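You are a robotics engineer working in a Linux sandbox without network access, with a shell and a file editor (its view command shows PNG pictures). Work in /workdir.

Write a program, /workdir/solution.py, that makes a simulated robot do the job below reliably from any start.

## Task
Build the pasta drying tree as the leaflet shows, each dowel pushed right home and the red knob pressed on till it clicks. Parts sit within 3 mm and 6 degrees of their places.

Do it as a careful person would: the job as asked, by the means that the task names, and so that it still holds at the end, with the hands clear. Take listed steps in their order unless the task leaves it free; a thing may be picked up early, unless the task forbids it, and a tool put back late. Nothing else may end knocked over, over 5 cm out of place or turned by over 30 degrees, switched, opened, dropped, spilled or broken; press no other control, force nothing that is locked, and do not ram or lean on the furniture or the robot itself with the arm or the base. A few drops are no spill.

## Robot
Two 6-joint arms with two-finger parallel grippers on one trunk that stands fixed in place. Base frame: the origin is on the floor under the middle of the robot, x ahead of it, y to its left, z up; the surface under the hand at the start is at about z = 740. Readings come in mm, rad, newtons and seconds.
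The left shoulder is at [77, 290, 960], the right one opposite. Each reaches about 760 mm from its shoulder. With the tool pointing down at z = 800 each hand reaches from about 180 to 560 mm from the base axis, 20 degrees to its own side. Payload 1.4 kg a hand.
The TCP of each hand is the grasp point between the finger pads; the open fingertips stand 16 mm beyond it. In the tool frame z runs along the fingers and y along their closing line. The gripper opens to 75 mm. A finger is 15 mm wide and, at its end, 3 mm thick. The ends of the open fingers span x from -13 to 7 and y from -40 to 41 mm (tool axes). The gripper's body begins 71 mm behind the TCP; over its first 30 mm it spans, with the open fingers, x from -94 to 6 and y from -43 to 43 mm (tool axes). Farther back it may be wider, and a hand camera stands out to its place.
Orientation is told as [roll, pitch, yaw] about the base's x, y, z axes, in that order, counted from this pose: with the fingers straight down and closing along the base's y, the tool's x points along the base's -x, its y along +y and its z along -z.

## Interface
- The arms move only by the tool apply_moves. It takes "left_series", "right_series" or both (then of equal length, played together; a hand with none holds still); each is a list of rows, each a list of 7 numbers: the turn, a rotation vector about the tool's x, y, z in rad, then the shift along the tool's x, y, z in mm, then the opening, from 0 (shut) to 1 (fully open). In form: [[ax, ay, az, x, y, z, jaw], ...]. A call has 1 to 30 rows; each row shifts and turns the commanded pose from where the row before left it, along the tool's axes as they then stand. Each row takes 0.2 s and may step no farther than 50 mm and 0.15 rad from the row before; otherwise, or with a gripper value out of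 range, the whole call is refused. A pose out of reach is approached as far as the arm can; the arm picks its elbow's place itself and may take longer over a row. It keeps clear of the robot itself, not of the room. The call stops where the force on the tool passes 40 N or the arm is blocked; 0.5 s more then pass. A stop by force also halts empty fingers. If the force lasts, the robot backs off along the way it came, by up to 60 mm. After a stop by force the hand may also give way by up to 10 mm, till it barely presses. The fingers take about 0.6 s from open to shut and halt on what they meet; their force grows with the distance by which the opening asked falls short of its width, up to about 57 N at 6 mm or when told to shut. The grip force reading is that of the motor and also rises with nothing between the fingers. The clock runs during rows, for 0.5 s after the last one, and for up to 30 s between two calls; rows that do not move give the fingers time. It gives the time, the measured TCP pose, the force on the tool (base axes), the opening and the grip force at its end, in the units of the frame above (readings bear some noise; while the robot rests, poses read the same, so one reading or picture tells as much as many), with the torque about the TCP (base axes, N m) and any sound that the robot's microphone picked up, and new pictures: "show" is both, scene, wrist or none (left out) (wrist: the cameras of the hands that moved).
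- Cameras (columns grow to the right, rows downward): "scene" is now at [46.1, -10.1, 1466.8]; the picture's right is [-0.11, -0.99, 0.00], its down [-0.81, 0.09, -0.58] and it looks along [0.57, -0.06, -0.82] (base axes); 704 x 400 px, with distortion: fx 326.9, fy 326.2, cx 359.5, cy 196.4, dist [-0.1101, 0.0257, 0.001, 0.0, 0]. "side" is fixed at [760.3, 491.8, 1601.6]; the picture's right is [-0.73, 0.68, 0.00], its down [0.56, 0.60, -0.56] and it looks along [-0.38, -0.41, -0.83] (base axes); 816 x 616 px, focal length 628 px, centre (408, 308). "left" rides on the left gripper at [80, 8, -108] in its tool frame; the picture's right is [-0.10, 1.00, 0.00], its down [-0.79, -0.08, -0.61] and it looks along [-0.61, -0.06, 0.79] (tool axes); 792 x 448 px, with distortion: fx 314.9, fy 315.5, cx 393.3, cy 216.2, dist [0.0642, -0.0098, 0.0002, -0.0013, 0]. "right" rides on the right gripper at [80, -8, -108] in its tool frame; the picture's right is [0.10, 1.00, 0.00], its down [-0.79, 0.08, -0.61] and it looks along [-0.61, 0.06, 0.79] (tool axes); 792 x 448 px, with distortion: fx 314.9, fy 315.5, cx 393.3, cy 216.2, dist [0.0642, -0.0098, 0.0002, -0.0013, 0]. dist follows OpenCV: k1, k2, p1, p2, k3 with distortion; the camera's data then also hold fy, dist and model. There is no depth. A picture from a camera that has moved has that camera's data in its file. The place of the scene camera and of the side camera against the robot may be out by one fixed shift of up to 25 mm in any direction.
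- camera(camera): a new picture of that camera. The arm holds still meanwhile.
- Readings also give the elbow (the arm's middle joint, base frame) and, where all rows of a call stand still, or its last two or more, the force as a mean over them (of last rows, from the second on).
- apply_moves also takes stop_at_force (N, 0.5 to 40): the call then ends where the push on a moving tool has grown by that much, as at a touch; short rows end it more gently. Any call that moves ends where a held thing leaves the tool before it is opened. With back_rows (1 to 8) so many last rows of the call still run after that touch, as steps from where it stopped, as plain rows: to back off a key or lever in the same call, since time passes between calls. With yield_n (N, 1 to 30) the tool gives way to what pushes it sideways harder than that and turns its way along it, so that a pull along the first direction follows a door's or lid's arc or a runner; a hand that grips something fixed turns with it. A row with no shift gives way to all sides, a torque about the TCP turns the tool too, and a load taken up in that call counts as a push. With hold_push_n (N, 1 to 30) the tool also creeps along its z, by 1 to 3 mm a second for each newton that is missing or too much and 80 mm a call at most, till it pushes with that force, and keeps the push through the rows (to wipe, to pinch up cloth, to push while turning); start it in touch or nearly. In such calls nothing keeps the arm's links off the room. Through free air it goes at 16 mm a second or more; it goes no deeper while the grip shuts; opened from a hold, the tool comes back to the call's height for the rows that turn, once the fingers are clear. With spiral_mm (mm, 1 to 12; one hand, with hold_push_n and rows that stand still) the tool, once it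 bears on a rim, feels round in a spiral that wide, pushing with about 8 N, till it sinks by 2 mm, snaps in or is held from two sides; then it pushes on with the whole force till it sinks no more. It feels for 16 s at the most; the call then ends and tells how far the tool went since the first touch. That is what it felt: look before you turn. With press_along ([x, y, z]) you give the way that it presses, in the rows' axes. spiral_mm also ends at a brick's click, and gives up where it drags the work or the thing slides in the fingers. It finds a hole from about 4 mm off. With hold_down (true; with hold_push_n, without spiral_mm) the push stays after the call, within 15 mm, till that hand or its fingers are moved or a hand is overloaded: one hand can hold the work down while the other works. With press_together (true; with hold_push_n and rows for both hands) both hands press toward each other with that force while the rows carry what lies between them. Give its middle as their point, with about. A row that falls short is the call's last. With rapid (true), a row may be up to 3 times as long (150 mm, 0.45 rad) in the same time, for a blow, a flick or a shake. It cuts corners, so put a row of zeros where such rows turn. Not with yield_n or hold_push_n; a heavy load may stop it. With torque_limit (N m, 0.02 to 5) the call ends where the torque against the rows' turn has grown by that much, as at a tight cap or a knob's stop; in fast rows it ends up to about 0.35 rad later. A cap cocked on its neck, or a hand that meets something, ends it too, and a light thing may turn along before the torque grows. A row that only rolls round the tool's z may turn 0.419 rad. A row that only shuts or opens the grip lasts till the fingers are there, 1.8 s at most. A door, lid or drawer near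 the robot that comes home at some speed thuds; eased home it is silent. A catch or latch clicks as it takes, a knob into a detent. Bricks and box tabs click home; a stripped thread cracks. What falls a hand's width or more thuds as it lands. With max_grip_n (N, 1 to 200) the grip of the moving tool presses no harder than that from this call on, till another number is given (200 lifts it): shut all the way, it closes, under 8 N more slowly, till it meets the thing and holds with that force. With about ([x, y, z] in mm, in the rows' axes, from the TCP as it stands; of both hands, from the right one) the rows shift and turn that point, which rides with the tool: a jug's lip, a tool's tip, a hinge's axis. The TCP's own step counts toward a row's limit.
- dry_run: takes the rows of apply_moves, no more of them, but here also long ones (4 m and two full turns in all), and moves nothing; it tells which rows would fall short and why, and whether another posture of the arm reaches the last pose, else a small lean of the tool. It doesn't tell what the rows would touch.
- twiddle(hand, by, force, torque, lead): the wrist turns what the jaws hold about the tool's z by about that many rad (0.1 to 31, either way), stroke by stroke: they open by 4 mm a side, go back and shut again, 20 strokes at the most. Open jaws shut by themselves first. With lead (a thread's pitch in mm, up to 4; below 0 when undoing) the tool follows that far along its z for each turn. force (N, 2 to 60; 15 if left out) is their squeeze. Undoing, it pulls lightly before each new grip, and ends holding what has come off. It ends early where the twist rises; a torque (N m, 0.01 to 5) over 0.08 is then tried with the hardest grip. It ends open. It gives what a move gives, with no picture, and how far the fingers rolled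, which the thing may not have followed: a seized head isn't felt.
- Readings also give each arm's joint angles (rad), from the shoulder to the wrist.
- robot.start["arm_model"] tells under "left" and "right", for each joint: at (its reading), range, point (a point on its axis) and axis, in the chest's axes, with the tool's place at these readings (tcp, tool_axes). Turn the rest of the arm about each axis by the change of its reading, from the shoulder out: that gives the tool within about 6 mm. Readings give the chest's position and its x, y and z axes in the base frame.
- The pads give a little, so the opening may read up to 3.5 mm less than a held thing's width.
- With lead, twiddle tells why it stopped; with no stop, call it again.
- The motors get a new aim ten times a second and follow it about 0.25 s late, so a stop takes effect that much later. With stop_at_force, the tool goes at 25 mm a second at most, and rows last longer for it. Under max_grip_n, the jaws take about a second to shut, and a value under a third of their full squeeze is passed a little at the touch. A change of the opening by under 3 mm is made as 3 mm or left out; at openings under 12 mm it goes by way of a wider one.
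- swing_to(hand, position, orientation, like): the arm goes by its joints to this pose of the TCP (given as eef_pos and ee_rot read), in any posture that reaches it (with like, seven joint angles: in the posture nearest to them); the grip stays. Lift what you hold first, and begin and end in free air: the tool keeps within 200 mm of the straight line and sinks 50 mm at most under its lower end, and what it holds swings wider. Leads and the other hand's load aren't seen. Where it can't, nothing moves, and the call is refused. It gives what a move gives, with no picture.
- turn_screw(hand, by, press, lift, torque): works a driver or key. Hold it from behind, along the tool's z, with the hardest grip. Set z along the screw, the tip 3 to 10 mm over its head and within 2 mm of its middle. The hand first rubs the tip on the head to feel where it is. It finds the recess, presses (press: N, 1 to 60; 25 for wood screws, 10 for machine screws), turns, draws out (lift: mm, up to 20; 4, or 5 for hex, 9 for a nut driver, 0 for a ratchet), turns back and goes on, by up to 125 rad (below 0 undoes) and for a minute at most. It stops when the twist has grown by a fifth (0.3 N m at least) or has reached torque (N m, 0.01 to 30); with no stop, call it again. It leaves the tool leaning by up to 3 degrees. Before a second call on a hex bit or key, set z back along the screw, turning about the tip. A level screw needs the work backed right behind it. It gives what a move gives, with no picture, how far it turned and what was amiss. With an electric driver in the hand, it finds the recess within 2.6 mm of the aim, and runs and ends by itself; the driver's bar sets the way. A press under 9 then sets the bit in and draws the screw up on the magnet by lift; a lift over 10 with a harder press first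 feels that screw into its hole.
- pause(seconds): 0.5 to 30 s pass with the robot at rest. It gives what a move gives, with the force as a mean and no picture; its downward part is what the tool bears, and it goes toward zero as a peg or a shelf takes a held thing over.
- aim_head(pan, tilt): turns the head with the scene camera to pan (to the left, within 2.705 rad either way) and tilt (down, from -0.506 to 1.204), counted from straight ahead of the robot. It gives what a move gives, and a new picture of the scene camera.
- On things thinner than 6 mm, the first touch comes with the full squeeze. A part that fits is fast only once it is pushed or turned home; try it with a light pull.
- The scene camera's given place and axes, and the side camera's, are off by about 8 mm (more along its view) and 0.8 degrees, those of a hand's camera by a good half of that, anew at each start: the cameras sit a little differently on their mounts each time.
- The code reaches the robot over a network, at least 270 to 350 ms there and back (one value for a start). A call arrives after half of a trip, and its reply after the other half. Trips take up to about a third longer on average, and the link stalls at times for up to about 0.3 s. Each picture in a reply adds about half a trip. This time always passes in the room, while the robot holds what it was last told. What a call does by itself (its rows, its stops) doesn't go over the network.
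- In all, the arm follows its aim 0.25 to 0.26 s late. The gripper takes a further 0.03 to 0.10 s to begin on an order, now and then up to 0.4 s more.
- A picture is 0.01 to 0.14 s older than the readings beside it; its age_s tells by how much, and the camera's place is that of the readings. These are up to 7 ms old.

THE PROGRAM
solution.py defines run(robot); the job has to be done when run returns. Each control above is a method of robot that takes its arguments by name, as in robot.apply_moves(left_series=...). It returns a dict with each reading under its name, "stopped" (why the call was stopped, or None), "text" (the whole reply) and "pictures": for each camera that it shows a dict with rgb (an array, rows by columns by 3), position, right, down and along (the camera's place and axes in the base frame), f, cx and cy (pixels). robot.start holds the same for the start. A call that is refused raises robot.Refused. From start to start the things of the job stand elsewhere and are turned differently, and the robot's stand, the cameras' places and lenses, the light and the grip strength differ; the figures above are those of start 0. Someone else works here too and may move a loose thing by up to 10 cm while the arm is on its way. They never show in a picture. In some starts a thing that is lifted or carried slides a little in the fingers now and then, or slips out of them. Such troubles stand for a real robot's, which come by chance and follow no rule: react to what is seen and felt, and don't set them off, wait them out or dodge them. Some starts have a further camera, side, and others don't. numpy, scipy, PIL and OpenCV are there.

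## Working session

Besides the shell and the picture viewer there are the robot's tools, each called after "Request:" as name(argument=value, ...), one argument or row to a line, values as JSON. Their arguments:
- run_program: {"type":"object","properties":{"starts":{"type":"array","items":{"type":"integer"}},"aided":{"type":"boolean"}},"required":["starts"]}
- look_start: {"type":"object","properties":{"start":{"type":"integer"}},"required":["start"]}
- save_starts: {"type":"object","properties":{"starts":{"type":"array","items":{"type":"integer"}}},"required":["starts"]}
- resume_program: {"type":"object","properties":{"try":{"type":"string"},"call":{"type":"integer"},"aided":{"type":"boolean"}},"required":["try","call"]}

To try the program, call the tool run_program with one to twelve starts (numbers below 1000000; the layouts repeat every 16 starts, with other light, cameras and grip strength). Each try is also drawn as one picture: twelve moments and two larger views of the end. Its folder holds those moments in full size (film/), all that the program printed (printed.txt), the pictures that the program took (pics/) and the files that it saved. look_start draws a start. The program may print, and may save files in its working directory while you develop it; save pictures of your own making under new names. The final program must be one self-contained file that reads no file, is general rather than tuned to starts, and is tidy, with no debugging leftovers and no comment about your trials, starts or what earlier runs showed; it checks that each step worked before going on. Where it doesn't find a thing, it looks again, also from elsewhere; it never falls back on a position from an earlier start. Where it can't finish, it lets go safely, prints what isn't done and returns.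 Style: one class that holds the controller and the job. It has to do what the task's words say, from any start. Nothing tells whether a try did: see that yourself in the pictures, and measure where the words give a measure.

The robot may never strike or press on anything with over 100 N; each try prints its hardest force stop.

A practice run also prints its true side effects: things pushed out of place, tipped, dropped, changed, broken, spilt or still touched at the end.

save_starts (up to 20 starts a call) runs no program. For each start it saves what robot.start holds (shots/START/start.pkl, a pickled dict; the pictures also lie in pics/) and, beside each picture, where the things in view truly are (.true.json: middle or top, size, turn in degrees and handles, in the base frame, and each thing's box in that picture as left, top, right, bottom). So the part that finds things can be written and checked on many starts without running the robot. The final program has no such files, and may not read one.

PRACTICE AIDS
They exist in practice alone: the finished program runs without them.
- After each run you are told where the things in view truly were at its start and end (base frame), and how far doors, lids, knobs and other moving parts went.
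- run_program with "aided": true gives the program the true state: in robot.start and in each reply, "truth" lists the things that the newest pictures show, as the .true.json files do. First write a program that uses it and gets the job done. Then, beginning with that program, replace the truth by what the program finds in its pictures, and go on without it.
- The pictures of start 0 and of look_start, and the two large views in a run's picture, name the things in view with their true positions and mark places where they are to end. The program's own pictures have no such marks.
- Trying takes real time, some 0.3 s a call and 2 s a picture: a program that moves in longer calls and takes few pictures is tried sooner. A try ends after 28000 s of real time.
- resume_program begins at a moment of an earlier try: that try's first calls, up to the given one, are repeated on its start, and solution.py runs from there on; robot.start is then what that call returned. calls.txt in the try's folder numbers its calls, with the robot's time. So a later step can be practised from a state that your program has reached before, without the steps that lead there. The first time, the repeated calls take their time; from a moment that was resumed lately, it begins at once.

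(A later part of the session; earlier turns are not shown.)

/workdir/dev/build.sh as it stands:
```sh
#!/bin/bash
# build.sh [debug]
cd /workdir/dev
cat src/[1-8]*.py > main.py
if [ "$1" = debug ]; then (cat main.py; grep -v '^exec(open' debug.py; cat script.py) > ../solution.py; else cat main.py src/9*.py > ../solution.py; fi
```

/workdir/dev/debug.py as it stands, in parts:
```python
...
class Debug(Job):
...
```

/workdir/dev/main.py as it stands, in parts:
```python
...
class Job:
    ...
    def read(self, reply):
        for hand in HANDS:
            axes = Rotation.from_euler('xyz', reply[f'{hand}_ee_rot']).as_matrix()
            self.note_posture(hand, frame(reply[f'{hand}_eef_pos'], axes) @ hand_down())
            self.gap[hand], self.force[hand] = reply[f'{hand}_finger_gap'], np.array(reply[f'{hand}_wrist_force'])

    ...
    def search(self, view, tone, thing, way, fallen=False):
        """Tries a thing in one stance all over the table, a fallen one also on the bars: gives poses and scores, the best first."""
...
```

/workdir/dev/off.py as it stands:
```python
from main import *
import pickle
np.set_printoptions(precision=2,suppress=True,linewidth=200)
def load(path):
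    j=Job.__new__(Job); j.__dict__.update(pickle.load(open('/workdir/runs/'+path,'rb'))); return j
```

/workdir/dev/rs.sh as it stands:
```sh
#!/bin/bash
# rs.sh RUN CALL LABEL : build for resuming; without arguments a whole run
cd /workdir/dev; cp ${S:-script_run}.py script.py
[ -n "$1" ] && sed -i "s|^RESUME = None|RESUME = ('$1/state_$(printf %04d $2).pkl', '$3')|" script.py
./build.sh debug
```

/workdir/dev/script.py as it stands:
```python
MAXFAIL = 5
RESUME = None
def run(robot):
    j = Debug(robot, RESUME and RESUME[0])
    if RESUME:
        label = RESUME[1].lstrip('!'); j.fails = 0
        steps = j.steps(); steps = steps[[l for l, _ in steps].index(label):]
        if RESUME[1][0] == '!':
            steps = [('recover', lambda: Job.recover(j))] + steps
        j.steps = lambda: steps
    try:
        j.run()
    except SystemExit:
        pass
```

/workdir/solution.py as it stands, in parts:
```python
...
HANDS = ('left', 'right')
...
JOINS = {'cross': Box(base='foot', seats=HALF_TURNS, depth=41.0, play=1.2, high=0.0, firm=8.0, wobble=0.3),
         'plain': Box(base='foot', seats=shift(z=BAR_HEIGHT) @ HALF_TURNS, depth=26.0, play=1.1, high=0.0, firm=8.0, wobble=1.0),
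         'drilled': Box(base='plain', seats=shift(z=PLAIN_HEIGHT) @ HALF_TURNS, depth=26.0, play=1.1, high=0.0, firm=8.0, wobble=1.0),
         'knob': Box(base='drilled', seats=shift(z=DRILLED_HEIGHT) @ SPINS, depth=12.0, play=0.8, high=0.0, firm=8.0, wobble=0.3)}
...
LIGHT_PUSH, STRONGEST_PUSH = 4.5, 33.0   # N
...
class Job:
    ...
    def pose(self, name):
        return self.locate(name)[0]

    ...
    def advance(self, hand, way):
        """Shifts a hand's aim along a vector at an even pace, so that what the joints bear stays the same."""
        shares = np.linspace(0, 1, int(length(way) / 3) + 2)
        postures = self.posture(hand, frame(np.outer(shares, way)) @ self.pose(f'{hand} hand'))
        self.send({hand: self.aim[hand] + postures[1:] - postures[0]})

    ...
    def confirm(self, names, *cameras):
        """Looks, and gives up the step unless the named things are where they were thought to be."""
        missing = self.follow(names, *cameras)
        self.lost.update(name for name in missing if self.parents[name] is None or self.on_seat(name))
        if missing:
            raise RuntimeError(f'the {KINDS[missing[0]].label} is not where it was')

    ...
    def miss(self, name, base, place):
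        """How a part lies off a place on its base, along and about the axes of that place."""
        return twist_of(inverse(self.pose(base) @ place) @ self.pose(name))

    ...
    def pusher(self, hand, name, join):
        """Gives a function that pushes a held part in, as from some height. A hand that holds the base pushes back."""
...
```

Request:
run_program(
  starts=[126,128,134],
  aided=true,
)

```text
start 126: the program ran to its end; ended at 1535 s after 851 calls; force stops 0; side effects: none; picture: runs/053_start126/film.png
truly, at the start (base frame, mm): pegged foot bar middle [416.0, -83.0, 768.0], turned -149.0 degrees; cross bar middle [695.0, -25.0, 755.0], turned 39.0 degrees; plain post middle [376.0, -235.0, 800.0], turned 158.0 degrees; drilled post middle [581.0, -225.0, 828.0], turned -35.0 degrees; dowel middle [363.0, 466.0, 761.0], turned -101.0 degrees; dowel middle [403.0, 458.0, 761.0], turned -101.0 degrees; dowel middle [442.0, 451.0, 761.0], turned -101.0 degrees; dowel middle [481.0, 443.0, 761.0], turned -101.0 degrees; dowel middle [520.0, 435.0, 761.0], turned -101.0 degrees; dowel middle [560.0, 427.0, 761.0], turned -101.0 degrees; dowel middle [599.0, 420.0, 761.0], turned -101.0 degrees; dowel middle [638.0, 412.0, 761.0], turned -101.0 degrees; top knob middle [441.0, -403.0, 758.0], turned -134.0 degrees; ribbed roller middle [337.0, -835.0, 766.0], turned -90.0 degrees; dowel rest middle [501.0, 439.0, 751.0], turned -101.0 degrees
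truly, at the end (base frame, mm): pegged foot bar middle [412.0, -57.0, 768.0], turned 60.0 degrees; cross bar middle [412.0, -57.0, 755.0], turned -119.0 degrees; plain post middle [412.0, -57.0, 830.0], turned 59.0 degrees; drilled post middle [412.0, -57.0, 953.0], turned -122.0 degrees; dowel middle [340.0, -13.0, 907.0], turned 148.0 degrees; dowel middle [330.0, -76.0, 922.0], turned -167.0 degrees; dowel middle [366.0, -128.0, 937.0], turned -123.0 degrees; dowel middle [429.0, -139.0, 952.0], turned -78.0 degrees; dowel middle [485.0, -99.0, 967.0], turned -30.0 degrees; dowel middle [494.0, -38.0, 983.0], turned 13.0 degrees; dowel middle [456.0, 15.0, 998.0], turned 59.0 degrees; dowel middle [393.0, 25.0, 1014.0], turned 103.0 degrees; top knob middle [412.0, -57.0, 1049.0], turned -79.0 degrees; dowel rest middle [500.0, 439.0, 751.0], turned -101.0 degrees; ribbed roller middle [337.0, -835.0, 766.0], turned -90.0 degrees
Trouble with dowel 8: the left arm does not reach
Trouble with dowel 8: the left arm does not reach

start 128: the program ran to its end; ended at 1330 s after 783 calls; force stops 0; side effects: none; picture: runs/053_start128/film.png
truly, at the start (base frame, mm): pegged foot bar middle [366.0, -9.0, 768.0], turned 108.0 degrees; cross bar middle [535.0, -22.0, 755.0], turned -167.0 degrees; plain post middle [387.0, -403.0, 800.0], turned 62.0 degrees; drilled post middle [453.0, -247.0, 828.0], turned -32.0 degrees; dowel middle [279.0, 247.0, 761.0], turned -74.0 degrees; dowel middle [317.0, 259.0, 761.0], turned -74.0 degrees; dowel middle [356.0, 270.0, 761.0], turned -74.0 degrees; dowel middle [394.0, 281.0, 761.0], turned -74.0 degrees; dowel middle [433.0, 292.0, 761.0], turned -74.0 degrees; dowel middle [471.0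, 304.0, 761.0], turned -74.0 degrees; dowel middle [509.0, 315.0, 761.0], turned -74.0 degrees; dowel middle [548.0, 326.0, 761.0], turned -74.0 degrees; top knob middle [312.0, -445.0, 758.0], turned -168.0 degrees; dowel rest middle [413.0, 287.0, 751.0], turned -74.0 degrees
truly, at the end (base frame, mm): pegged foot bar middle [403.0, -49.0, 768.0], turned 61.0 degrees; cross bar middle [403.0, -49.0, 755.0], turned -118.0 degrees; plain post middle [403.0, -49.0, 830.0], turned 60.0 degrees; drilled post middle [403.0, -49.0, 953.0], turned -121.0 degrees; dowel middle [330.0, -8.0, 907.0], turned -29.0 degrees; dowel middle [321.0, -68.0, 922.0], turned 13.0 degrees; dowel middle [359.0, -120.0, 937.0], turned 58.0 degrees; dowel middle [422.0, -133.0, 952.0], turned 103.0 degrees; dowel middle [478.0, -90.0, 967.0], turned 151.0 degrees; dowel middle [487.0, -25.0, 982.0], turned -164.0 degrees; dowel middle [446.0, 24.0, 998.0], turned -120.0 degrees; dowel middle [382.0, 32.0, 1013.0], turned -75.0 degrees; top knob middle [403.0, -49.0, 1049.0], turned -79.0 degrees; dowel rest middle [416.0, 288.0, 751.0], turned -74.0 degrees

start 134: the program ran to its end; ended at 1219 s after 697 calls; force stops 0; side effects: none; picture: runs/053_start134/film.png
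truly, at the start (base frame, mm): pegged foot bar middle [488.0, -121.0, 768.0], turned 106.0 degrees; cross bar middle [440.0, -501.0, 755.0], turned -94.0 degrees; plain post middle [641.0, -268.0, 800.0], turned 68.0 degrees; drilled post middle [457.0, -355.0, 828.0], turned -178.0 degrees; dowel middle [386.0, 144.0, 761.0], turned -75.0 degrees; dowel middle [424.0, 154.0, 761.0], turned -75.0 degrees; dowel middle [463.0, 164.0, 761.0], turned -75.0 degrees; dowel middle [502.0, 174.0, 761.0], turned -75.0 degrees; dowel middle [540.0, 185.0, 761.0], turned -75.0 degrees; dowel middle [579.0, 195.0, 761.0], turned -75.0 degrees; dowel middle [618.0, 205.0, 761.0], turned -75.0 degrees; dowel middle [657.0, 215.0, 761.0], turned -75.0 degrees; top knob middle [374.0, -306.0, 758.0], turned -54.0 degrees; dowel rest middle [521.0, 180.0, 751.0], turned -75.0 degrees
truly, at the end (base frame, mm): pegged foot bar middle [406.0, -101.0, 768.0], turned -120.0 degrees; cross bar middle [406.0, -101.0, 755.0], turned 61.0 degrees; plain post middle [406.0, -101.0, 830.0], turned -120.0 degrees; drilled post middle [406.0, -100.0, 953.0], turned -121.0 degrees; dowel middle [335.0, -56.0, 907.0], turned -32.0 degrees; dowel middle [325.0, -120.0, 922.0], turned 14.0 degrees; dowel middle [364.0, -173.0, 937.0], turned 60.0 degrees; dowel middle [427.0, -182.0, 952.0], turned 104.0 degrees; dowel middle [479.0, -143.0, 967.0], turned 150.0 degrees; dowel middle [487.0, -78.0, 982.0], turned -165.0 degrees; dowel middle [448.0, -27.0, 997.0], turned -119.0 degrees; dowel middle [386.0, -19.0, 1012.0], turned -76.0 degrees; top knob middle [406.0, -100.0, 1049.0], turned -15.0 degrees
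Trouble with the foot bar: the foot bar is not where it was
```

```bash
cd /workdir/dev; cp solution_v9.py ../solution.py; cd ../runs; awk '/STEP dowel 8/,/STEP the knob/' 053_start126/notes.txt | cut -c1-220 | head -70
```

```text
[659 1181s] STEP dowel 8
[659 1181s] CHECKPOINT dowel 8
[664 1194s] see r d2=100 d3=56 d8=100 drilled=93  0.3s
[664 1194s] GRIP drilled right p60 [  4.   0. 160.] cost 0.4
[668 1206s] see r d3=100 d4=78 drilled=100  0.3s
[670 1208s] see r d3=100 d4=72 drilled=98  0.3s
[673 1213s] miss right hand [0.1 0.5 0.6] [-0.  -0.1  0.3]
[674 1215s] gap 39.5
[675 1215s] see r d3=100 d4=56 drilled=96  0.4s
[677 1221s] see l d1=100  0.2s
[677 1221s] GRIP dowel 1 left p50@139 cost 6.2
[679 1226s] see l d1=100  0.3s
[679 1226s] FAIL dowel 8 RuntimeError('the left arm does not reach') slide:1343 < take_hold:1651 < take_hold:2297 < pick_up:1690 < fetch:1831 < bring:1943 < mount:1953
[679 1226s] CHECKPOINT failed
[683 1231s] see r d3=100 d4=78 drilled=100  0.3s
[686 1245s] see s cross=93 d1=100 d2=86 d3=100 d4=56 d5=56 d6=94 d7=87 d8=89 drilled=62 foot=96 knob=82 plain=100  0.6s
[689 1253s] see r cross=100 d3=100 d5=100 d6=97 d7=100 d8=100 drilled=96 foot=100 plain=50  0.5s
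[689 1253s] GRIP drilled right p60 [  4.   0. 160.] cost 0.4
[691 1257s] see r d3=100 d4=78 drilled=100  0.3s
[693 1260s] see r d3=100 d4=56 drilled=96  0.3s
[695 1264s] miss right hand [ 0.9  0.2 -0.1] [0.  0.  0.1]
[696 1265s] gap 39.5
[697 1265s] see r d3=100 d4=62 drilled=97  0.4s
[699 1271s] see l d1=100  0.2s
[699 1271s] GRIP dowel 1 left p50@129 cost 6.3
[701 1276s] see l d1=100  0.2s
[701 1276s] FAIL dowel 8 RuntimeError('the left arm does not reach') slide:1343 < take_hold:1651 < take_hold:2297 < pick_up:1690 < fetch:1831 < bring:1943 < mount:1953
[701 1276s] CHECKPOINT failed
[705 1282s] see r d3=100 d4=78 drilled=100  0.4s
[708 1295s] see s cross=74 d1=100 d2=94 d3=100 d4=54 d5=61 d6=92 d7=90 d8=76 drilled=62 foot=94 knob=82 plain=97  0.6s
[710 1302s] see r cross=100 d3=100 d5=100 d6=98 d7=100 d8=100 drilled=96 foot=100 plain=45  0.5s
[710 1302s] GRIP drilled right p60 [  4.   0. 160.] cost 0.4
[712 1306s] see r d3=100 d4=78 drilled=97  0.3s
[714 1309s] see r d3=100 d4=68 drilled=97  0.3s
[716 1313s] miss right hand [-0.6  0.6 -0.1] [-0.2 -0.1  0. ]
[717 1314s] gap 39.5
[718 1314s] see r d3=100 d4=62 drilled=97  0.4s
[720 1320s] see l d1=100  0.2s
[720 1320s] GRIP dowel 1 left p50@139 cost 8.5
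[722 1325s] see l d1=100  0.2s
[724 1328s] see l d1=99  0.2s
[728 1334s] miss left hand [ 0.7 -0.6 -0.6] [ 0.1  0.2 -0.1]
[729 1335s] gap 8.4
[732 1339s] see l   0.0s
[732 1339s] refit dowel 1 1.00 merit 93 0.1s
[737 1350s] see lr cross=100 d2=98 d3=85 d4=68 d5=100 d6=100 d7=100 drilled=100 foot=92 knob=100 plain=100  0.8s
[737 1350s] refit dowel 1 1.00 merit 78 0.2s
[737 1350s] miss dowel 1 [ 0.3  1.  61.1] [ 0.4  0.4 -0.4]
[740 1354s] see lr cross=100 d2=100 d3=100 d4=69 d5=100 d6=89 d7=100 drilled=99 foot=100 plain=100  0.7s
[740 1354s] refit dowel 1 1.00 merit 77 0.1s
[740 1354s] miss dowel 1 [3.7 1.5 0.3] [-0.  -0.7 -0.6]
[743 1358s] see lr cross=100 d2=100 d3=96 d4=68 d5=100 d6=100 d7=100 drilled=97 foot=100 plain=100  0.7s
[743 1358s] refit dowel 1 1.00 merit 79 0.1s
[743 1358s] miss dowel 1 [ 0.2 -0.7 -0. ] [-0.2 -0.2  0.3]
[743 1358s] miss dowel 1 [ 0.8 -0.7 36. ] [-0.2 -0.2  0.3]
[745 1364s] lean right 4 felt -3 err 0.06 left 4 felt -3 err 0.04
[747 1364s] see lr cross=100 d2=100 d3=98 d4=67 d5=96 d6=99 d7=100 drilled=97 foot=100 plain=100  0.8s
[747 1364s] refit dowel 1 0.99 merit 74 69 75 75 75 75 69 28 2.6s
[747 1364s] miss dowel 1 [ 0.   0.5 23.7] [-0.2 -0.3  0.3]
[747 1364s] true r 107.7 tilt 3 post [411.0, -57.0, 954.0] 0
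[752 1373s] see lr cross=100 d1=100 d2=95 d3=100 d4=88 d5=95 d6=100 d7=100 drilled=97 foot=100 plain=100  0.9s
[752 1373s] miss dowel 1 [-0.1  0.3 23.8] [ 0.  -0.2  0.1]
[752 1373s] true r 107.7 tilt 3 post [411.0, -57.0, 954.0] 0
[752 1373s] GRIP dowel 1 left p50@139 cost 3.2
[754 1376s] see l cross=100 d1=100 d2=98 d3=100 d4=100 d5=95 d6=100 d7=100 drilled=98 foot=100 plain=100  0.5s
[756 1379s] see l cross=100 d1=99 d2=100 d3=100 d4=97 d5=99 d6=100 d7=100 drilled=99 foot=100 plain=100  0.5s
[758 1383s] miss left hand [ 0.1  0.3 -0.4] [ 0.  -0.2  0.3]
[759 1385s] gap 8.7
[761 1385s] see lr cross=100 d2=99 d3=95 d4=64 d5=100 d6=98 d7=100 drilled=100 foot=100 plain=100  0.8s
[761 1385s] refit dowel 1 1.00 merit 76 0.2s
```

```bash
cd /workdir/runs; awk '/STEP dowel 4/,/STEP dowel 7/' 053_start128/notes.txt | grep -v " see " | cut -c1-200 | head -150
```

```text
[412 702s] STEP dowel 4
[412 702s] CHECKPOINT dowel 4
[417 715s] GRIP drilled right p68 [ -5.  -0. 100.] cost 0.4
[427 736s] miss right hand [-0.9 -1.4 -0.4] [ 0.1 -0.1  0.1]
[428 737s] gap 39.8
[431 742s] GRIP dowel 5 left p45@129 cost 4.6
[436 752s] miss left hand [0.2 0.1 1. ] [-0.1  0.1  0. ]
[437 754s] gap 8.7
[439 756s] refit dowel 5 0.97 merit 89 0.1s
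[442 760s] refit dowel 5 1.00 merit 92 0.1s
[442 760s] miss dowel 5 [-2.8  0.3 65.5] [-0.1  0.1  0.1]
[445 764s] refit dowel 5 1.00 merit 91 0.1s
[445 764s] miss dowel 5 [-1.  -0.4  1. ] [ 0.   0.2 -0.2]
[448 767s] refit dowel 5 1.00 merit 90 0.1s
[448 767s] miss dowel 5 [-0.3 -0.1  0.1] [ 0.  -0.  -0.4]
[448 767s] miss dowel 5 [ 0.3 -0.1 36.1] [ 0.  -0.  -0.4]
[450 772s] lean right 4 felt -2 err 0.05 left 4 felt -2 err 0.04
[452 772s] refit dowel 5 1.00 merit 88 0.1s
[452 772s] miss dowel 5 [ 0.6  0.5 18.7] [-1.4 -0.9 -0.8]
[452 772s] true r 102.1 tilt 30 post [398.0, -49.0, 954.0] 0
[453 776s] lean right 8 felt -7 err 0.10 left 8 felt -7 err 0.08
[455 776s] refit dowel 5 0.99 merit 89 0.1s
[455 776s] miss dowel 5 [0.6 0.5 0.8] [-0.8 -0.6  0.2]
[455 776s] true r 83.9 tilt 31 post [397.0, -47.0, 955.0] 0
[456 781s] lean right 19 felt -18 err 0.25 left 19 felt -19 err 0.23
[461 787s] miss dowel 5 [0.1 0.1 1.3] [-0.1 -0.9 -0.3]
[461 787s] true r 83.9 tilt 31 post [398.0, -49.0, 954.0] 0
[461 787s] DONE dowel 4 True 142s real 105s cpu 232MB
[461 787s] STEP dowel 5
[461 787s] CHECKPOINT dowel 5
[466 801s] GRIP drilled right p68 [ -3.  -3. 115.] cost 0.4
[475 820s] miss right hand [0.3 1.  0.3] [ 0.2 -0.1 -0.2]
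[476 821s] gap 39.8
[479 826s] GRIP dowel 4 left p50@129 cost 4.7
[487 841s] miss left hand [-0.1 -2.7  0.5] [ 0.5 -0.1 -0. ]
[488 842s] gap 8.7
[490 844s] refit dowel 4 0.91 merit 84 0.1s
[493 848s] refit dowel 4 0.99 merit 92 0.2s
[493 848s] miss dowel 4 [-1.9 -2.6 67. ] [-0.4  0.3  0.4]
[496 852s] refit dowel 4 0.96 merit 90 0.1s
[496 852s] miss dowel 4 [-0.2 -1.8  0.5] [-0.2 -0.1  0.1]
[499 856s] refit dowel 4 0.96 merit 90 0.1s
[499 856s] miss dowel 4 [ 0.7 -1.5  0.3] [-0.2  0.2 -0. ]
[502 859s] refit dowel 4 0.96 merit 90 0.1s
[502 859s] miss dowel 4 [-0.5  0.4  1. ] [ 0.1 -0.1 -0. ]
[502 859s] miss dowel 4 [ 0.   0.4 37. ] [ 0.1 -0.1 -0. ]
[504 864s] lean right 5 felt -5 err 0.05 left 5 felt -0 err 0.04
[506 864s] refit dowel 4 1.00 merit 90 0.1s
[506 864s] miss dowel 4 [ 0.2  0.5 19.6] [-0.8 -0.2 -0.5]
[506 864s] true r 103.3 tilt 30 post [399.0, -46.0, 954.0] 1
[507 869s] lean right 8 felt -7 err 0.10 left 8 felt -7 err 0.07
[509 869s] refit dowel 4 0.95 merit 92 0.1s
[509 869s] miss dowel 4 [0.2 0.5 0.2] [-0.6  0.   0.5]
[509 869s] true r 84.9 tilt 30 post [397.0, -44.0, 954.0] 1
[510 873s] lean right 19 felt -19 err 0.25 left 19 felt -19 err 0.22
[515 879s] miss dowel 4 [0.1 0.1 1.1] [ 0.  -0.9  0.4]
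[515 879s] true r 84.5 tilt 31 post [398.0, -45.0, 954.0] 1
[515 879s] DONE dowel 5 True 189s real 115s cpu 232MB
[515 879s] STEP dowel 6
[515 879s] CHECKPOINT dowel 6
[520 892s] GRIP drilled right p68 [ -0.  -5. 130.] cost 0.4
[529 912s] miss right hand [0.9 0.2 0.2] [ 0.  -0.1 -0. ]
[530 913s] gap 39.8
[533 918s] GRIP dowel 3 left p50@129 cost 4.6
[541 933s] miss left hand [-0.7  2.6 -0.3] [-0.2 -0.1  0.2]
[542 934s] gap 8.7
[544 936s] refit dowel 3 0.98 merit 84 0.1s
[548 942s] refit dowel 3 0.99 merit 92 0.2s
[548 942s] miss dowel 3 [-1.2  0.4 68.3] [0.2 0.5 0.2]
[551 946s] refit dowel 3 0.96 merit 89 0.1s
[551 946s] miss dowel 3 [ 0.4 -0.8  0.7] [-0.1 -0.1  0.3]
[554 950s] refit dowel 3 0.96 merit 90 0.1s
[554 950s] miss dowel 3 [-0.4  0.   0.6] [0.3 0.1 0.2]
[554 950s] miss dowel 3 [ 0.1  0.  36.6] [0.3 0.1 0.2]
[556 955s] lean right 4 felt -3 err 0.06 left 4 felt -1 err 0.04
[558 955s] refit dowel 3 0.96 merit 90 0.2s
[558 955s] miss dowel 3 [ 0.1  0.8 20.4] [-0.9 -0.5 -0.5]
[558 955s] true r 103.6 tilt 29 post [400.0, -47.0, 954.0] 0
[559 960s] lean right 8 felt -7 err 0.10 left 8 felt -5 err 0.07
[561 960s] refit dowel 3 1.00 merit 89 0.2s
[561 960s] miss dowel 3 [0.  0.5 0.4] [-1.4 -0.7  0.2]
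[561 960s] true r 83.9 tilt 29 post [398.0, -45.0, 954.0] 1
[562 964s] lean right 19 felt -18 err 0.25 left 19 felt -19 err 0.22
[567 971s] miss dowel 3 [-0.1  0.2  2.3] [-0.1 -1.2  0.3]
[567 971s] true r 84.5 tilt 29 post [399.0, -47.0, 954.0] 1
[567 971s] GRIP dowel 3 left p50@139 cost 3.0
[573 981s] miss left hand [-0.1  0.5  0.5] [ 0.  -0.2  0. ]
[574 982s] gap 8.7
[576 982s] refit dowel 3 0.99 merit 89 0.2s
[576 982s] miss dowel 3 [-0.5  0.2  0.8] [-0.5 -0.8  0.4]
[577 987s] lean right 19 felt -17 err 0.26 left 19 felt -20 err 0.21
[582 993s] miss dowel 3 [0.  0.1 1.8] [-2.1 -1.6 -0.2]
[582 993s] true r 83.7 tilt 42 post [399.0, -47.0, 954.0] 1
[582 993s] DONE dowel 6 True 242s real 129s cpu 357MB
[582 993s] STEP dowel 7
```

```bash
cd /workdir/dev; export OMP_NUM_THREADS=1; cat > radii.py <<'E'
"""radii.py RUN : true radius of each placed dowel through time"""
import sys,glob,pickle,numpy as np,re
import off
run=sys.argv[1]
notes=open(f'/workdir/runs/{run}/notes.txt').read().split('\n')
last=None
for f in sorted(glob.glob(f'/workdir/runs/{run}/see_*_1.pkl')):
    n=int(f[-10:-6])
    if len(sys.argv)>2 and n<int(sys.argv[2]): continue
    d=pickle.load(open(f,'rb')); T=d['truth'] or []
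    post=[t for t in T if t['name']=='drilled post']
    if not post: continue
    p=np.array(post[0]['centre']); row=['   .  ']*8
    for t in T:
        c=np.array(t['centre']); r=np.linalg.norm((c-p)[:2]); k=int(round((c[2]-p[2]+46)/15.1))
        if t['name']=='dowel' and r<100 and 0<=k<8: row[k]=f'{r:6.1f}'
    step=[l for l in notes if 'STEP' in l and int(l[1:].split()[0])<=n][-1].split('STEP')[1]
    print(n,step,''.join(v['camera'][0] for v in d['views']).ljust(2),''.join(row),p,post[0]['tilt'],list(d['state']['taken']))
E
python3 radii.py 053_start128 440 | cut -c1-150
```

```text
442  dowel 4 lr   84.2  83.9  84.2   .     .     .     .     .   [399. -50. 954.] 0 ['right', 'left']
445  dowel 4 lr   84.2  83.9  84.2   .     .     .     .     .   [399. -50. 954.] 0 ['right', 'left']
448  dowel 4 lr   84.2  83.9  84.2   .     .     .     .     .   [399. -50. 954.] 0 ['right', 'left']
452  dowel 4 lr   83.7  84.2  84.1   .     .     .     .     .   [398. -49. 954.] 0 ['right', 'left']
455  dowel 4 lr   84.1  83.5  83.6  83.9   .     .     .     .   [397. -47. 955.] 0 ['right', 'left']
461  dowel 5 lr   84.6  84.2  84.6  83.9   .     .     .     .   [398. -49. 954.] 0 ['right']
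466  dowel 5 r    84.2  84.6  84.2  84.2   .     .     .     .   [401. -48. 953.] 0 []
470  dowel 5 r    84.2  84.6  84.2  84.2   .     .     .     .   [401. -48. 953.] 0 []
472  dowel 5 r    84.2  84.6  84.2  84.2   .     .     .     .   [401. -48. 953.] 0 []
477  dowel 5 r    84.2  83.7  84.5  84.6   .     .     .     .   [401. -48. 954.] 0 ['right']
479  dowel 5 l    84.2  83.2  84.5  84.6   .     .     .     .   [401. -48. 954.] 0 ['right']
481  dowel 5 l    84.2  83.2  84.5  84.6   .     .     .     .   [401. -48. 954.] 0 ['right']
483  dowel 5 l    84.2  83.2  83.5  84.6   .     .     .     .   [401. -48. 954.] 0 ['right']
490  dowel 5 l    84.2  83.2  83.5  84.6   .     .     .     .   [401. -48. 954.] 0 ['right', 'left']
493  dowel 5 lr   84.5  84.1  84.5  85.1   .     .     .     .   [400. -48. 954.] 0 ['right', 'left']
496  dowel 5 lr   84.5  84.1  84.5  85.1   .     .     .     .   [400. -48. 954.] 0 ['right', 'left']
499  dowel 5 lr   84.5  84.1  84.5  85.1   .     .     .     .   [400. -48. 954.] 0 ['right', 'left']
502  dowel 5 lr   84.5  84.1  84.5  85.1   .     .     .     .   [400. -48. 954.] 0 ['right', 'left']
506  dowel 5 lr   84.5  85.5  84.5  83.7   .     .     .     .   [399. -46. 954.] 1 ['right', 'left']
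509  dowel 5 lr   83.8  84.5  84.8  85.0  84.9   .     .     .   [397. -44. 954.] 1 ['right', 'left']
515  dowel 6 lr   83.5  83.6  83.8  84.5  84.5   .     .     .   [398. -45. 954.] 1 ['right']
520  dowel 6 r    84.6  84.2  83.7  84.2  83.7   .     .     .   [401. -48. 953.] 0 []
524  dowel 6 r    84.6  84.2  83.7  84.2  83.7   .     .     .   [401. -48. 953.] 0 []
526  dowel 6 r    84.6  84.2  83.7  84.2  83.7   .     .     .   [401. -48. 953.] 0 []
531  dowel 6 r    84.1  84.5  84.6  84.2  84.2   .     .     .   [400. -48. 954.] 0 ['right']
533  dowel 6 l    84.1  84.5  84.6  84.2  83.7   .     .     .   [400. -48. 954.] 0 ['right']
535  dowel 6 l    84.1  84.5  84.6  84.2  83.7   .     .     .   [400. -48. 954.] 0 ['right']
537  dowel 6 l    84.1  84.5  84.6  84.2  83.7   .     .     .   [400. -48. 954.] 0 ['right']
544  dowel 6 l    84.1  84.5  84.6  84.2  83.7   .     .     .   [400. -48. 954.] 0 ['right', 'left']
548  dowel 6 lr   84.1  84.5  84.6  84.2  83.7   .     .     .   [400. -48. 954.] 0 ['right', 'left']
551  dowel 6 lr   84.1  84.5  84.6  84.2  83.7   .     .     .   [400. -48. 954.] 0 ['right', 'left']
554  dowel 6 lr   84.1  84.5  84.6  84.2  83.7   .     .     .   [400. -48. 954.] 0 ['right', 'left']
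558  dowel 6 lr   84.1  84.5  84.1  83.5  83.7   .     .     .   [400. -47. 954.] 0 ['right', 'left']
561  dowel 6 lr   84.5  84.8  84.5  83.8  83.6  83.9   .     .   [398. -45. 954.] 1 ['right', 'left']
567  dowel 6 lr   83.6  83.8  83.6  83.8  83.6  84.5   .     .   [399. -47. 954.] 1 ['right']
569  dowel 6 l    83.6  83.5  83.6  83.8  83.6  84.5   .     .   [399. -47. 954.] 1 ['right']
571  dowel 6 l    83.6  83.5  83.6  83.8  83.6  84.5   .     .   [399. -47. 954.] 1 ['right']
576  dowel 6 lr   83.6  83.8  83.6  83.8  83.6  84.2   .     .   [399. -47. 954.] 1 ['right', 'left']
582  dowel 7 lr   83.6  84.5  84.1  83.5  83.6  83.7   .     .   [399. -47. 954.] 1 ['right']
587  dowel 7 r    84.2  84.2  83.9  84.2  83.9  84.1   .     .   [400. -52. 953.] 0 []
591  dowel 7 r    84.2  84.2  83.9  84.2  83.9  84.1   .     .   [400. -52. 953.] 0 []
593  dowel 7 r    84.2  84.2  83.9  84.2  83.9  84.1   .     .   [400. -52. 953.] 0 []
597  dowel 7 r    84.2  83.7  83.9  83.7  84.2  84.1   .     .   [399. -52. 954.] 0 ['right']
599  dowel 7 l    84.2  83.7  83.9  83.7  84.2  84.1   .     .   [399. -52. 954.] 0 ['right']
601  dowel 7 l    84.2  83.7  83.9  83.7  84.2  84.1   .     .   [399. -52. 954.] 0 ['right']
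603  dowel 7 l    84.2  83.7  83.9  83.7  84.2  84.1   .     .   [399. -52. 954.] 0 ['right']
610  dowel 7 l    84.2  83.7  83.9  83.7  83.9  84.1   .     .   [399. -52. 954.] 0 ['right', 'left']
614  dowel 7 lr   84.2  83.7  83.9  83.7  83.9  84.1   .     .   [399. -52. 954.] 0 ['right', 'left']
617  dowel 7 lr   84.2  83.7  83.9  83.7  83.9  84.1   .     .   [399. -52. 954.] 0 ['right', 'left']
620  dowel 7 lr   84.2  83.7  83.9  84.2  83.9  84.1   .     .   [399. -52. 954.] 0 ['right', 'left']
623  dowel 7 lr   84.2  83.7  83.9  84.2  83.9  84.1   .     .   [399. -52. 954.] 0 ['right', 'left']
627  dowel 7 lr   83.9  83.7  83.9  83.7  84.2  84.9   .     .   [399. -52. 954.] 0 ['right', 'left']
630  dowel 7 lr   83.7  83.9  84.6  84.7  84.6  84.3   .     .   [401. -54. 954.] 1 ['right', 'left']
633  dowel 7 lr   84.4  84.4  83.4  83.9  83.7  84.3   .     .   [402. -55. 954.] 1 ['right', 'left']
636  dowel 7 lr   84.4  84.4  83.4  83.9  83.7  84.3   .     .   [402. -55. 954.] 1 ['right', 'left']
639  dowel 7 lr   84.6  84.4  84.4  83.9  83.4  83.8  99.7   .   [402. -54. 954.] 1 ['right', 'left']
642  dowel 7 lr   84.9  84.7  83.7  83.4  83.7  83.2  88.3   .   [401. -53. 954.] 0 ['right', 'left']
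645  dowel 7 lr   84.9  84.7  83.7  83.4  83.7  83.8  83.2   .   [401. -53. 954.] 0 ['right', 'left']
651  dowel 8 lr   84.6  83.4  83.9  84.2  83.9  84.6  84.4   .   [401. -53. 954.] 0 ['right']
656  dowel 8 r    84.2  84.9  84.2  83.9  84.2  84.0  83.9   .   [403. -48. 953.] 0 []
660  dowel 8 r    84.2  84.9  84.2  83.9  84.2  84.0  83.9   .   [403. -48. 953.] 0 []
662  dowel 8 r    84.2  84.9  84.2  83.9  84.2  84.0  83.9   .   [403. -48. 953.] 0 []
668  dowel 8 r    84.2  84.9  84.2  83.9  84.2  84.0  83.9   .   [403. -48. 954.] 0 ['right']
670  dowel 8 l    84.2  84.9  84.2  83.9  84.2  84.0  83.9   .   [403. -48. 954.] 0 ['right']
672  dowel 8 l    84.2  84.9  84.2  83.9  84.2  84.0  83.9   .   [403. -48. 954.] 0 ['right']
674  dowel 8 l    84.2  84.9  84.2  83.7  84.2  84.0  83.9   .   [403. -48. 954.] 0 ['right']
681  dowel 8 l    84.2  84.9  84.2  84.6  84.2  84.0  83.9   .   [403. -48. 954.] 0 ['right', 'left']
685  dowel 8 lr   83.4  83.9  83.7  84.9  85.1  84.7  84.4   .   [402. -48. 954.] 0 ['right', 'left']
688  dowel 8 lr   82.9  83.9  83.7  84.9  84.2  84.7  84.4   .   [402. -48. 954.] 0 ['right', 'left']
691  dowel 8 lr   82.9  83.9  83.7  84.9  84.2  84.7  84.4   .   [402. -48. 954.] 0 ['right', 'left']
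694  dowel 8 lr   82.9  83.9  83.7  84.9  84.2  84.7  83.5   .   [402. -48. 954.] 0 ['right', 'left']
697  dowel 8 lr   82.9  83.9  83.7  84.9  84.2  84.7  83.5   .   [402. -48. 954.] 0 ['right', 'left']
701  dowel 8 lr   83.7  83.9  83.7  83.9  84.2  84.0  83.9   .   [402. -48. 954.] 0 ['right', 'left']
704  dowel 8 lr   84.2  84.6  84.7  84.6  83.9  83.7  83.5   .   [404. -50. 954.] 0 ['right', 'left']
707  dowel 8 lr   84.7  84.4  83.9  83.7  83.4  83.7  84.4   .   [404. -51. 954.] 0 ['right', 'left']
710  dowel 8 lr   83.9  83.7  84.2  84.9  84.7  84.7  83.5  95.6 [403. -50. 954.] 0 ['right', 'left']
713  dowel 8 lr   83.9  83.7  84.2  83.9  84.2  84.7  84.4  86.3 [403. -50. 954.] 0 ['right', 'left']
716  dowel 8 lr   84.7  83.7  84.2  83.9  84.2  84.7  84.4  85.4 [403. -50. 954.] 0 ['right', 'left']
719  dowel 8 lr   84.2  83.7  84.2  83.9  84.2  84.0  84.4  84.4 [403. -50. 954.] 0 ['right', 'left']
725  the knob lr   83.7  83.9  84.2  84.9  84.2  84.0  83.9  83.4 [403. -49. 954.] 0 ['right']
728  the knob r    84.2  83.9  84.2  83.9  84.2  84.0  83.9  83.7 [403. -49. 953.] 0 []
729  the knob s    84.2  83.9  84.2  83.9  84.2  84.0  83.9  83.7 [403. -49. 953.] 0 []
731  the knob r    84.2  83.9  84.2  83.9  84.2  84.0  83.9  83.7 [403. -49. 953.] 0 []
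734  the knob r    84.2  83.9  84.2  83.9  84.2  84.0  83.9  83.7 [403. -49. 953.] 0 []
736  the knob r    84.2  83.9  84.2  83.9  84.2  84.0  83.9  83.7 [403. -49. 953.] 0 []
742  the knob r    84.2  83.9  84.2  83.9  84.2  84.0  83.9  83.7 [403. -49. 953.] 0 ['right']
747  the knob lr   84.2  83.9  84.2  83.9  84.2  84.0  83.9  83.7 [403. -49. 953.] 0 ['right']
750  the knob lr   84.2  83.9  84.2  83.9  84.2  84.0  83.9  83.7 [403. -49. 953.] 0 ['right']
753  the knob lr   84.2  83.9  84.2  83.9  84.2  84.0  83.9  83.7 [403. -49. 953.] 0 ['right']
757  the knob lr   83.7  83.9  84.7  84.6  84.2  84.2  83.9  83.7 [403. -49. 953.] 0 ['right']
760  the knob lr   83.7  84.6  84.9  84.6  84.2  83.9  83.9  83.7 [403. -48. 954.] 0 ['right']
763  the knob lr   83.7  83.4  84.1  83.4  84.6  85.4  84.7  84.6 [403. -49. 954.] 0 ['right']
766  the knob lr   84.1  84.6  84.9  84.9  83.7  85.2  83.4  83.7 [404. -48. 954.] 0 ['right']
769  the knob lr   84.6  84.2  84.1  84.0  83.2  85.4  84.2  84.9 [404. -49. 953.] 0 ['right']
772  the knob lr   84.6  84.2  84.1  84.0  83.7  86.4  84.2  84.9 [404. -49. 953.] 0 ['right']
775  the knob lr   83.7  84.2  83.5  84.2  84.6  87.4  84.7  84.6 [403. -48. 953.] 0 ['right']
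781  clearing the hands lr   83.7  84.2  83.5  86.1  85.5  87.4  84.7  83.7 [403. -49. 953.] 0 []
```

```bash
cd /workdir/runs; awk '/STEP the knob/,/STEP clearing/' 053_start128/notes.txt | cut -c1-200 | head -80; cat ../dev/last.sh; ls 053_start128 | grep -v "see_\|state_"
```

```text
[725 1224s] STEP the knob
[725 1224s] CHECKPOINT the knob
[728 1229s] see r d1=100 d3=100 d4=100 drilled=94  0.3s
[729 1229s] see s cross=38 d1=91 d2=82 d3=87 d4=83 d6=72 d7=89 d8=91 drilled=88 foot=98 knob=96 plain=88 MISSED cross 1.0s
[731 1237s] see r knob=100  0.1s
[731 1237s] GRIP knob right p35 [-3.  0. 26.] cost 0.3
[734 1246s] see r knob=100  0.1s
[736 1248s] see r knob=100  0.1s
[739 1252s] miss right hand [-0.4  0.4 -1.3] [ 0.1 -0.1 -0.1]
[740 1254s] gap 30.0
[742 1256s] see r   0.0s
[742 1256s] refit knob 1.00 merit 84 0.1s
[747 1269s] see lr d1=93 d2=100 d3=97 d4=97 d5=15 d8=100 drilled=84 MISSED d5 1.1s
[747 1269s] refit knob 0.96 merit 64 65 0.4s
[747 1269s] miss knob [ 1.2 -0.9 45.1] [-1.4 -0.4 -0.3]
[750 1274s] see lr d1=94 d2=100 d3=97 d4=100 d5=15 d8=100 drilled=84 MISSED d5 1.1s
[750 1274s] refit knob 0.91 merit 73 75 0.3s
[750 1274s] miss knob [ 2.1 -1.1 -1.4] [-0.2  0.6  0.1]
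[753 1278s] see lr d1=89 d2=100 d3=93 d4=100 d5=15 d8=100 drilled=84 MISSED d5 1.0s
[753 1278s] refit knob 1.00 merit 72 70 0.4s
[753 1278s] miss knob [ 0.  -0.5 -0.3] [-0.1  0.4  0.5]
[753 1278s] miss knob [ 0.  -0.5 17.7] [-0.1  0.4  0.5]
[755 1284s] lean right 5 felt 0 err 0.04
[757 1284s] see lr d1=99 d2=100 d3=100 d4=100 d5=59 d8=100 drilled=72  0.7s
[757 1284s] refit knob 1.00 merit 69 68 0.4s
[757 1284s] miss knob [-0.7  0.3  2.4] [-0.4  1.2 -0.2]
[757 1284s] true [ 0.  0. 97.] z[1031.0, 1069.0] yaw42.0 tilt2
[758 1288s] lean right 3 felt -6 err 0.03
[760 1288s] see lr d1=95 d2=100 d3=30 d4=100 d5=9 d8=90 drilled=75 MISSED d3 d5 1.5s
[760 1288s] refit knob 1.00 merit 63 66 0.4s
[760 1288s] miss knob [0.3 0.2 2. ] [ 0.3 -0.6  0.2]
[760 1288s] true [ 0.  0. 96.] z[1031.0, 1068.0] yaw42.0 tilt1
[761 1293s] lean right 6 felt -6 err 0.07
[763 1293s] see lr d1=92 d2=100 d3=100 d4=100 d5=100 d8=100 drilled=69  0.6s
[763 1293s] refit knob 1.00 merit 63 64 0.3s
[763 1293s] miss knob [0.2 0.1 2.1] [-0.   0.1  0.4]
[763 1293s] true [ 1.  1. 96.] z[1031.0, 1068.0] yaw43.0 tilt1
[764 1296s] lean right 9 felt -10 err 0.09
[766 1296s] see lr d1=93 d2=100 d3=100 d4=100 d5=100 d8=94 drilled=69  0.6s
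[766 1296s] refit knob 1.00 merit 66 65 0.4s
[766 1296s] miss knob [0.2 0.1 1.9] [-0.3  0.9 -0. ]
[766 1296s] true [ 0.  0. 96.] z[1031.0, 1069.0] yaw42.0 tilt1
[767 1300s] lean right 12 felt -13 err 0.12
[769 1300s] see lr d1=92 d2=100 d3=100 d4=100 d5=99 d8=100 drilled=70  0.6s
[769 1300s] refit knob 1.00 merit 66 65 0.3s
[769 1300s] miss knob [0.1 0.1 1.8] [-0.5  1.4  0.3]
[769 1300s] true [ 0.  1. 97.] z[1031.0, 1068.0] yaw43.0 tilt1
[770 1303s] lean right 15 felt -14 err 0.15
[772 1303s] see lr d1=92 d2=100 d3=100 d4=98 d5=99 d8=94 drilled=70  0.7s
[772 1303s] refit knob 1.00 merit 66 67 0.4s
[772 1303s] miss knob [0.2 0.3 1.6] [-0.6  1.7 -0.2]
[772 1303s] true [ 0.  1. 96.] z[1031.0, 1068.0] yaw42.0 tilt1
[773 1307s] TEXT ['heard: snap']
[773 1307s] lean right 18 felt -19 err 0.18
[775 1307s] see lr d1=93 d2=100 d3=100 d4=100 d5=99 d8=100 drilled=74  0.6s
[775 1307s] refit knob 0.98 merit 64 64 0.3s
[775 1307s] miss knob [-0.5  0.4  0.6] [-0.1  2.  -0.6]
[775 1307s] true [ 0.  1. 96.] z[1030.0, 1067.0] yaw42.0 tilt0
[776 1310s] lean right 24 felt -22 err 0.24
[781 1317s] see lr d1=98 d2=97 d3=100 d4=97 d5=99 d8=94 drilled=71 knob=93  0.8s
[781 1317s] miss knob [-0.1  0.3  0.8] [ 0.3 -0.1 -0. ]
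[781 1317s] true [ 0.  0. 96.] z[1030.0, 1067.0] yaw42.0 tilt0
[781 1317s] DONE the knob True 122s real 180s cpu 394MB
[781 1317s] STEP clearing the hands
#!/bin/bash
# last.sh [from-call] [grep -v pattern]: notes of the newest run
cd /workdir/runs; d=$(ls -d [0-9]* | tail -1); echo $d
awk -v f=${1:-0} '{n=substr($1,2)+0; if (substr($1,1,1)!="[" || n>=f) print}' $d/notes.txt | grep -Ev "${2:-^$}" | sed -E 's/ d[0-9]=([4-9][0-9]|100)//g' | cut -c1-220
calls.txt
film
film.png
notes.txt
pics
printed.txt
solution.py
```

```bash
cd /workdir/dev; export OMP_NUM_THREADS=1; cat > radii_all.py <<'E'
"""true radii of the dowels before and after the knob step in all aided runs"""
import sys,glob,pickle,numpy as np,re,os
import off
def radii(f):
    d=pickle.load(open(f,'rb')); T=d['truth'] or []
    post=[t for t in T if t['name']=='drilled post']; row=np.full(8,np.nan)
    if not post: return row
    p=np.array(post[0]['centre'])
    for t in T:
        c=np.array(t['centre']); r=np.linalg.norm((c-p)[:2]); k=int(round((c[2]-p[2]+46)/15.1))
        if t['name']=='dowel' and r<100 and 0<=k<8: row[k]=r
    return row
for run in sorted(glob.glob('/workdir/runs/0[2-9]*')):
    if len(sys.argv)>1 and os.path.basename(run)<sys.argv[1]: continue
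    if not os.path.exists(run+'/notes.txt'): continue
    notes=open(run+'/notes.txt').read()
    if 'DONE the knob True' not in notes: continue
    fs=sorted(glob.glob(run+'/see_*_1.pkl'))
    if not fs: continue
    n=int(re.search(r'\[(\d+) \d+s\] STEP the knob',notes)[1])
    try: a,b=radii([f for f in fs if int(f[-10:-6])>n][0]),radii(fs[-1])
    except Exception as e: print(run,'err',e); continue
    if np.isnan(b).all(): continue
    k=notes[notes.index('STEP the knob'):]
    print(os.path.basename(run),f'before {np.nanmax(a):.1f} after {np.nanmax(b):.1f}',np.round(b-84).astype(int).clip(-1,99),re.findall(r'GRIP knob (\w+ p\d+)',k),max(map(int,re.findall(r'lean \w+ (\d+) felt',k)),default=0),len(re.findall(r'lean \w+ (\d+) felt',k)))
E
python3 radii_all.py 2>&1 | tail -90
```

```text
048_start51 before 84.8 after 84.6 [ 0  0  1  0  0  0 -1  0] ['right p35'] 15 5
048_start58 before 84.4 after 84.4 [ 0  0  0  0  0  0 -1  0] ['right p35'] 15 5
049_start28 before 84.9 after 85.1 [ 1  1  0  0 -1  0  0  1] ['right p35'] 27 9
049_start47 before 84.7 after 84.9 [ 0  1  1  1 -1  0 -1 -1] ['right p35'] 27 9
049_start48 before 84.6 after 84.5 [0 0 0 0 0 0 0 0] ['right p35'] 18 6
049_start49 before 84.4 after 84.6 [0 0 0 1 0 0 0 0] ['right p35'] 27 9
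049_start50 before 84.9 after 84.9 [ 0 -1  0  0  1  0  0 -1] ['right p35'] 21 7
049_start52 before 84.8 after 85.1 [ 0  0 -1  0  0  1  1  0] ['right p30'] 24 8
049_start53 before 84.9 after 84.7 [1 0 0 0 0 0 0 0] ['right p35'] 21 7
049_start54 before 84.9 after 84.9 [0 0 1 0 0 0 1 1] ['right p35'] 27 9
049_start59 before 84.7 after 84.6 [ 0 -1  0  0  1  0  0  1] ['right p35'] 27 9
049_start62 before 84.4 after 84.4 [0 0 0 0 0 0 0 0] ['right p35'] 24 9
049_start82 before 84.4 after 84.4 [ 0  0  0 -1  0  0  0  0] ['right p35'] 27 9
053_start126 before 84.7 after 84.6 [0 0 1 0 0 0 0 0] ['right p35'] 24 8
053_start128 before 84.2 after 87.4 [0 0 0 2 1 3 1 0] ['right p35'] 24 8
053_start134 before 84.7 after 84.7 [ 0 -1  0  1  1  0  0 -1] ['right p30'] 18 6
```

```bash
cd /workdir/dev; export OMP_NUM_THREADS=1; python3 - <<'E'
import pickle, off
d=pickle.load(open('/workdir/runs/053_start128/see_0753_1.pkl','rb')); s=d['state']; s['base']=753
pickle.dump(s,open('/workdir/runs/053_start128/state_0753.pkl','wb'))
E
cat > script_creep.py <<'E'
MAXFAIL = 5
RESUME = None
def run(robot):
    j = Debug(robot, RESUME[0])
    def show(tag):
        r = j.robot.camera(camera='scene'); T = r['truth']
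        post = [t for t in T if t['name'] == 'drilled post'][0]; p = np.array(post['centre']); row = ['   .  '] * 8
        for t in T:
            c = np.array(t['centre']); rr = np.linalg.norm((c - p)[:2]); k = int(round((c[2] - p[2] + 46) / 15.1))
            if t['name'] == 'dowel' and rr < 110 and 0 <= k < 8: row[k] = f'{rr:6.1f}'
        print(f'{tag:14}', f'{j.robot.clock:.0f}', ''.join(row), p, post['tilt'], j.snapped, j.force['right'].round(), flush=True)
    name, join, hand = 'knob', JOINS['knob'], 'right'
    j.confirm([name, 'drilled'], *HANDS)
    show('start')
    j.robot.pause(seconds=20); show('idle 20')
    seat = j.seats[name]
    push, axis = j.pusher(hand, name, join), (j.pose(join.base) @ seat)[:3, 2]
    j.advance(hand, (join.depth - 4 - j.miss(name, join.base, seat)[2]) * axis)
    push(LIGHT_PUSH, join.depth - 4); show('light')
    j.robot.pause(seconds=10); show('hold 10')
    for f in (12, 24, 33):
        push(f, -3); show(f'push {f}')
        for _ in range(2):
            j.robot.pause(seconds=10); show('hold 10')
    for f in (20, 30, 20, 30, 0):
        push(f, -3); show(f'push {f}')
    j.robot.pause(seconds=10); show('hold 10')
E
S=script_creep ./rs.sh 053_start128 753 x; python3 -m py_compile ../solution.py && echo ok
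```

```text
ok
```

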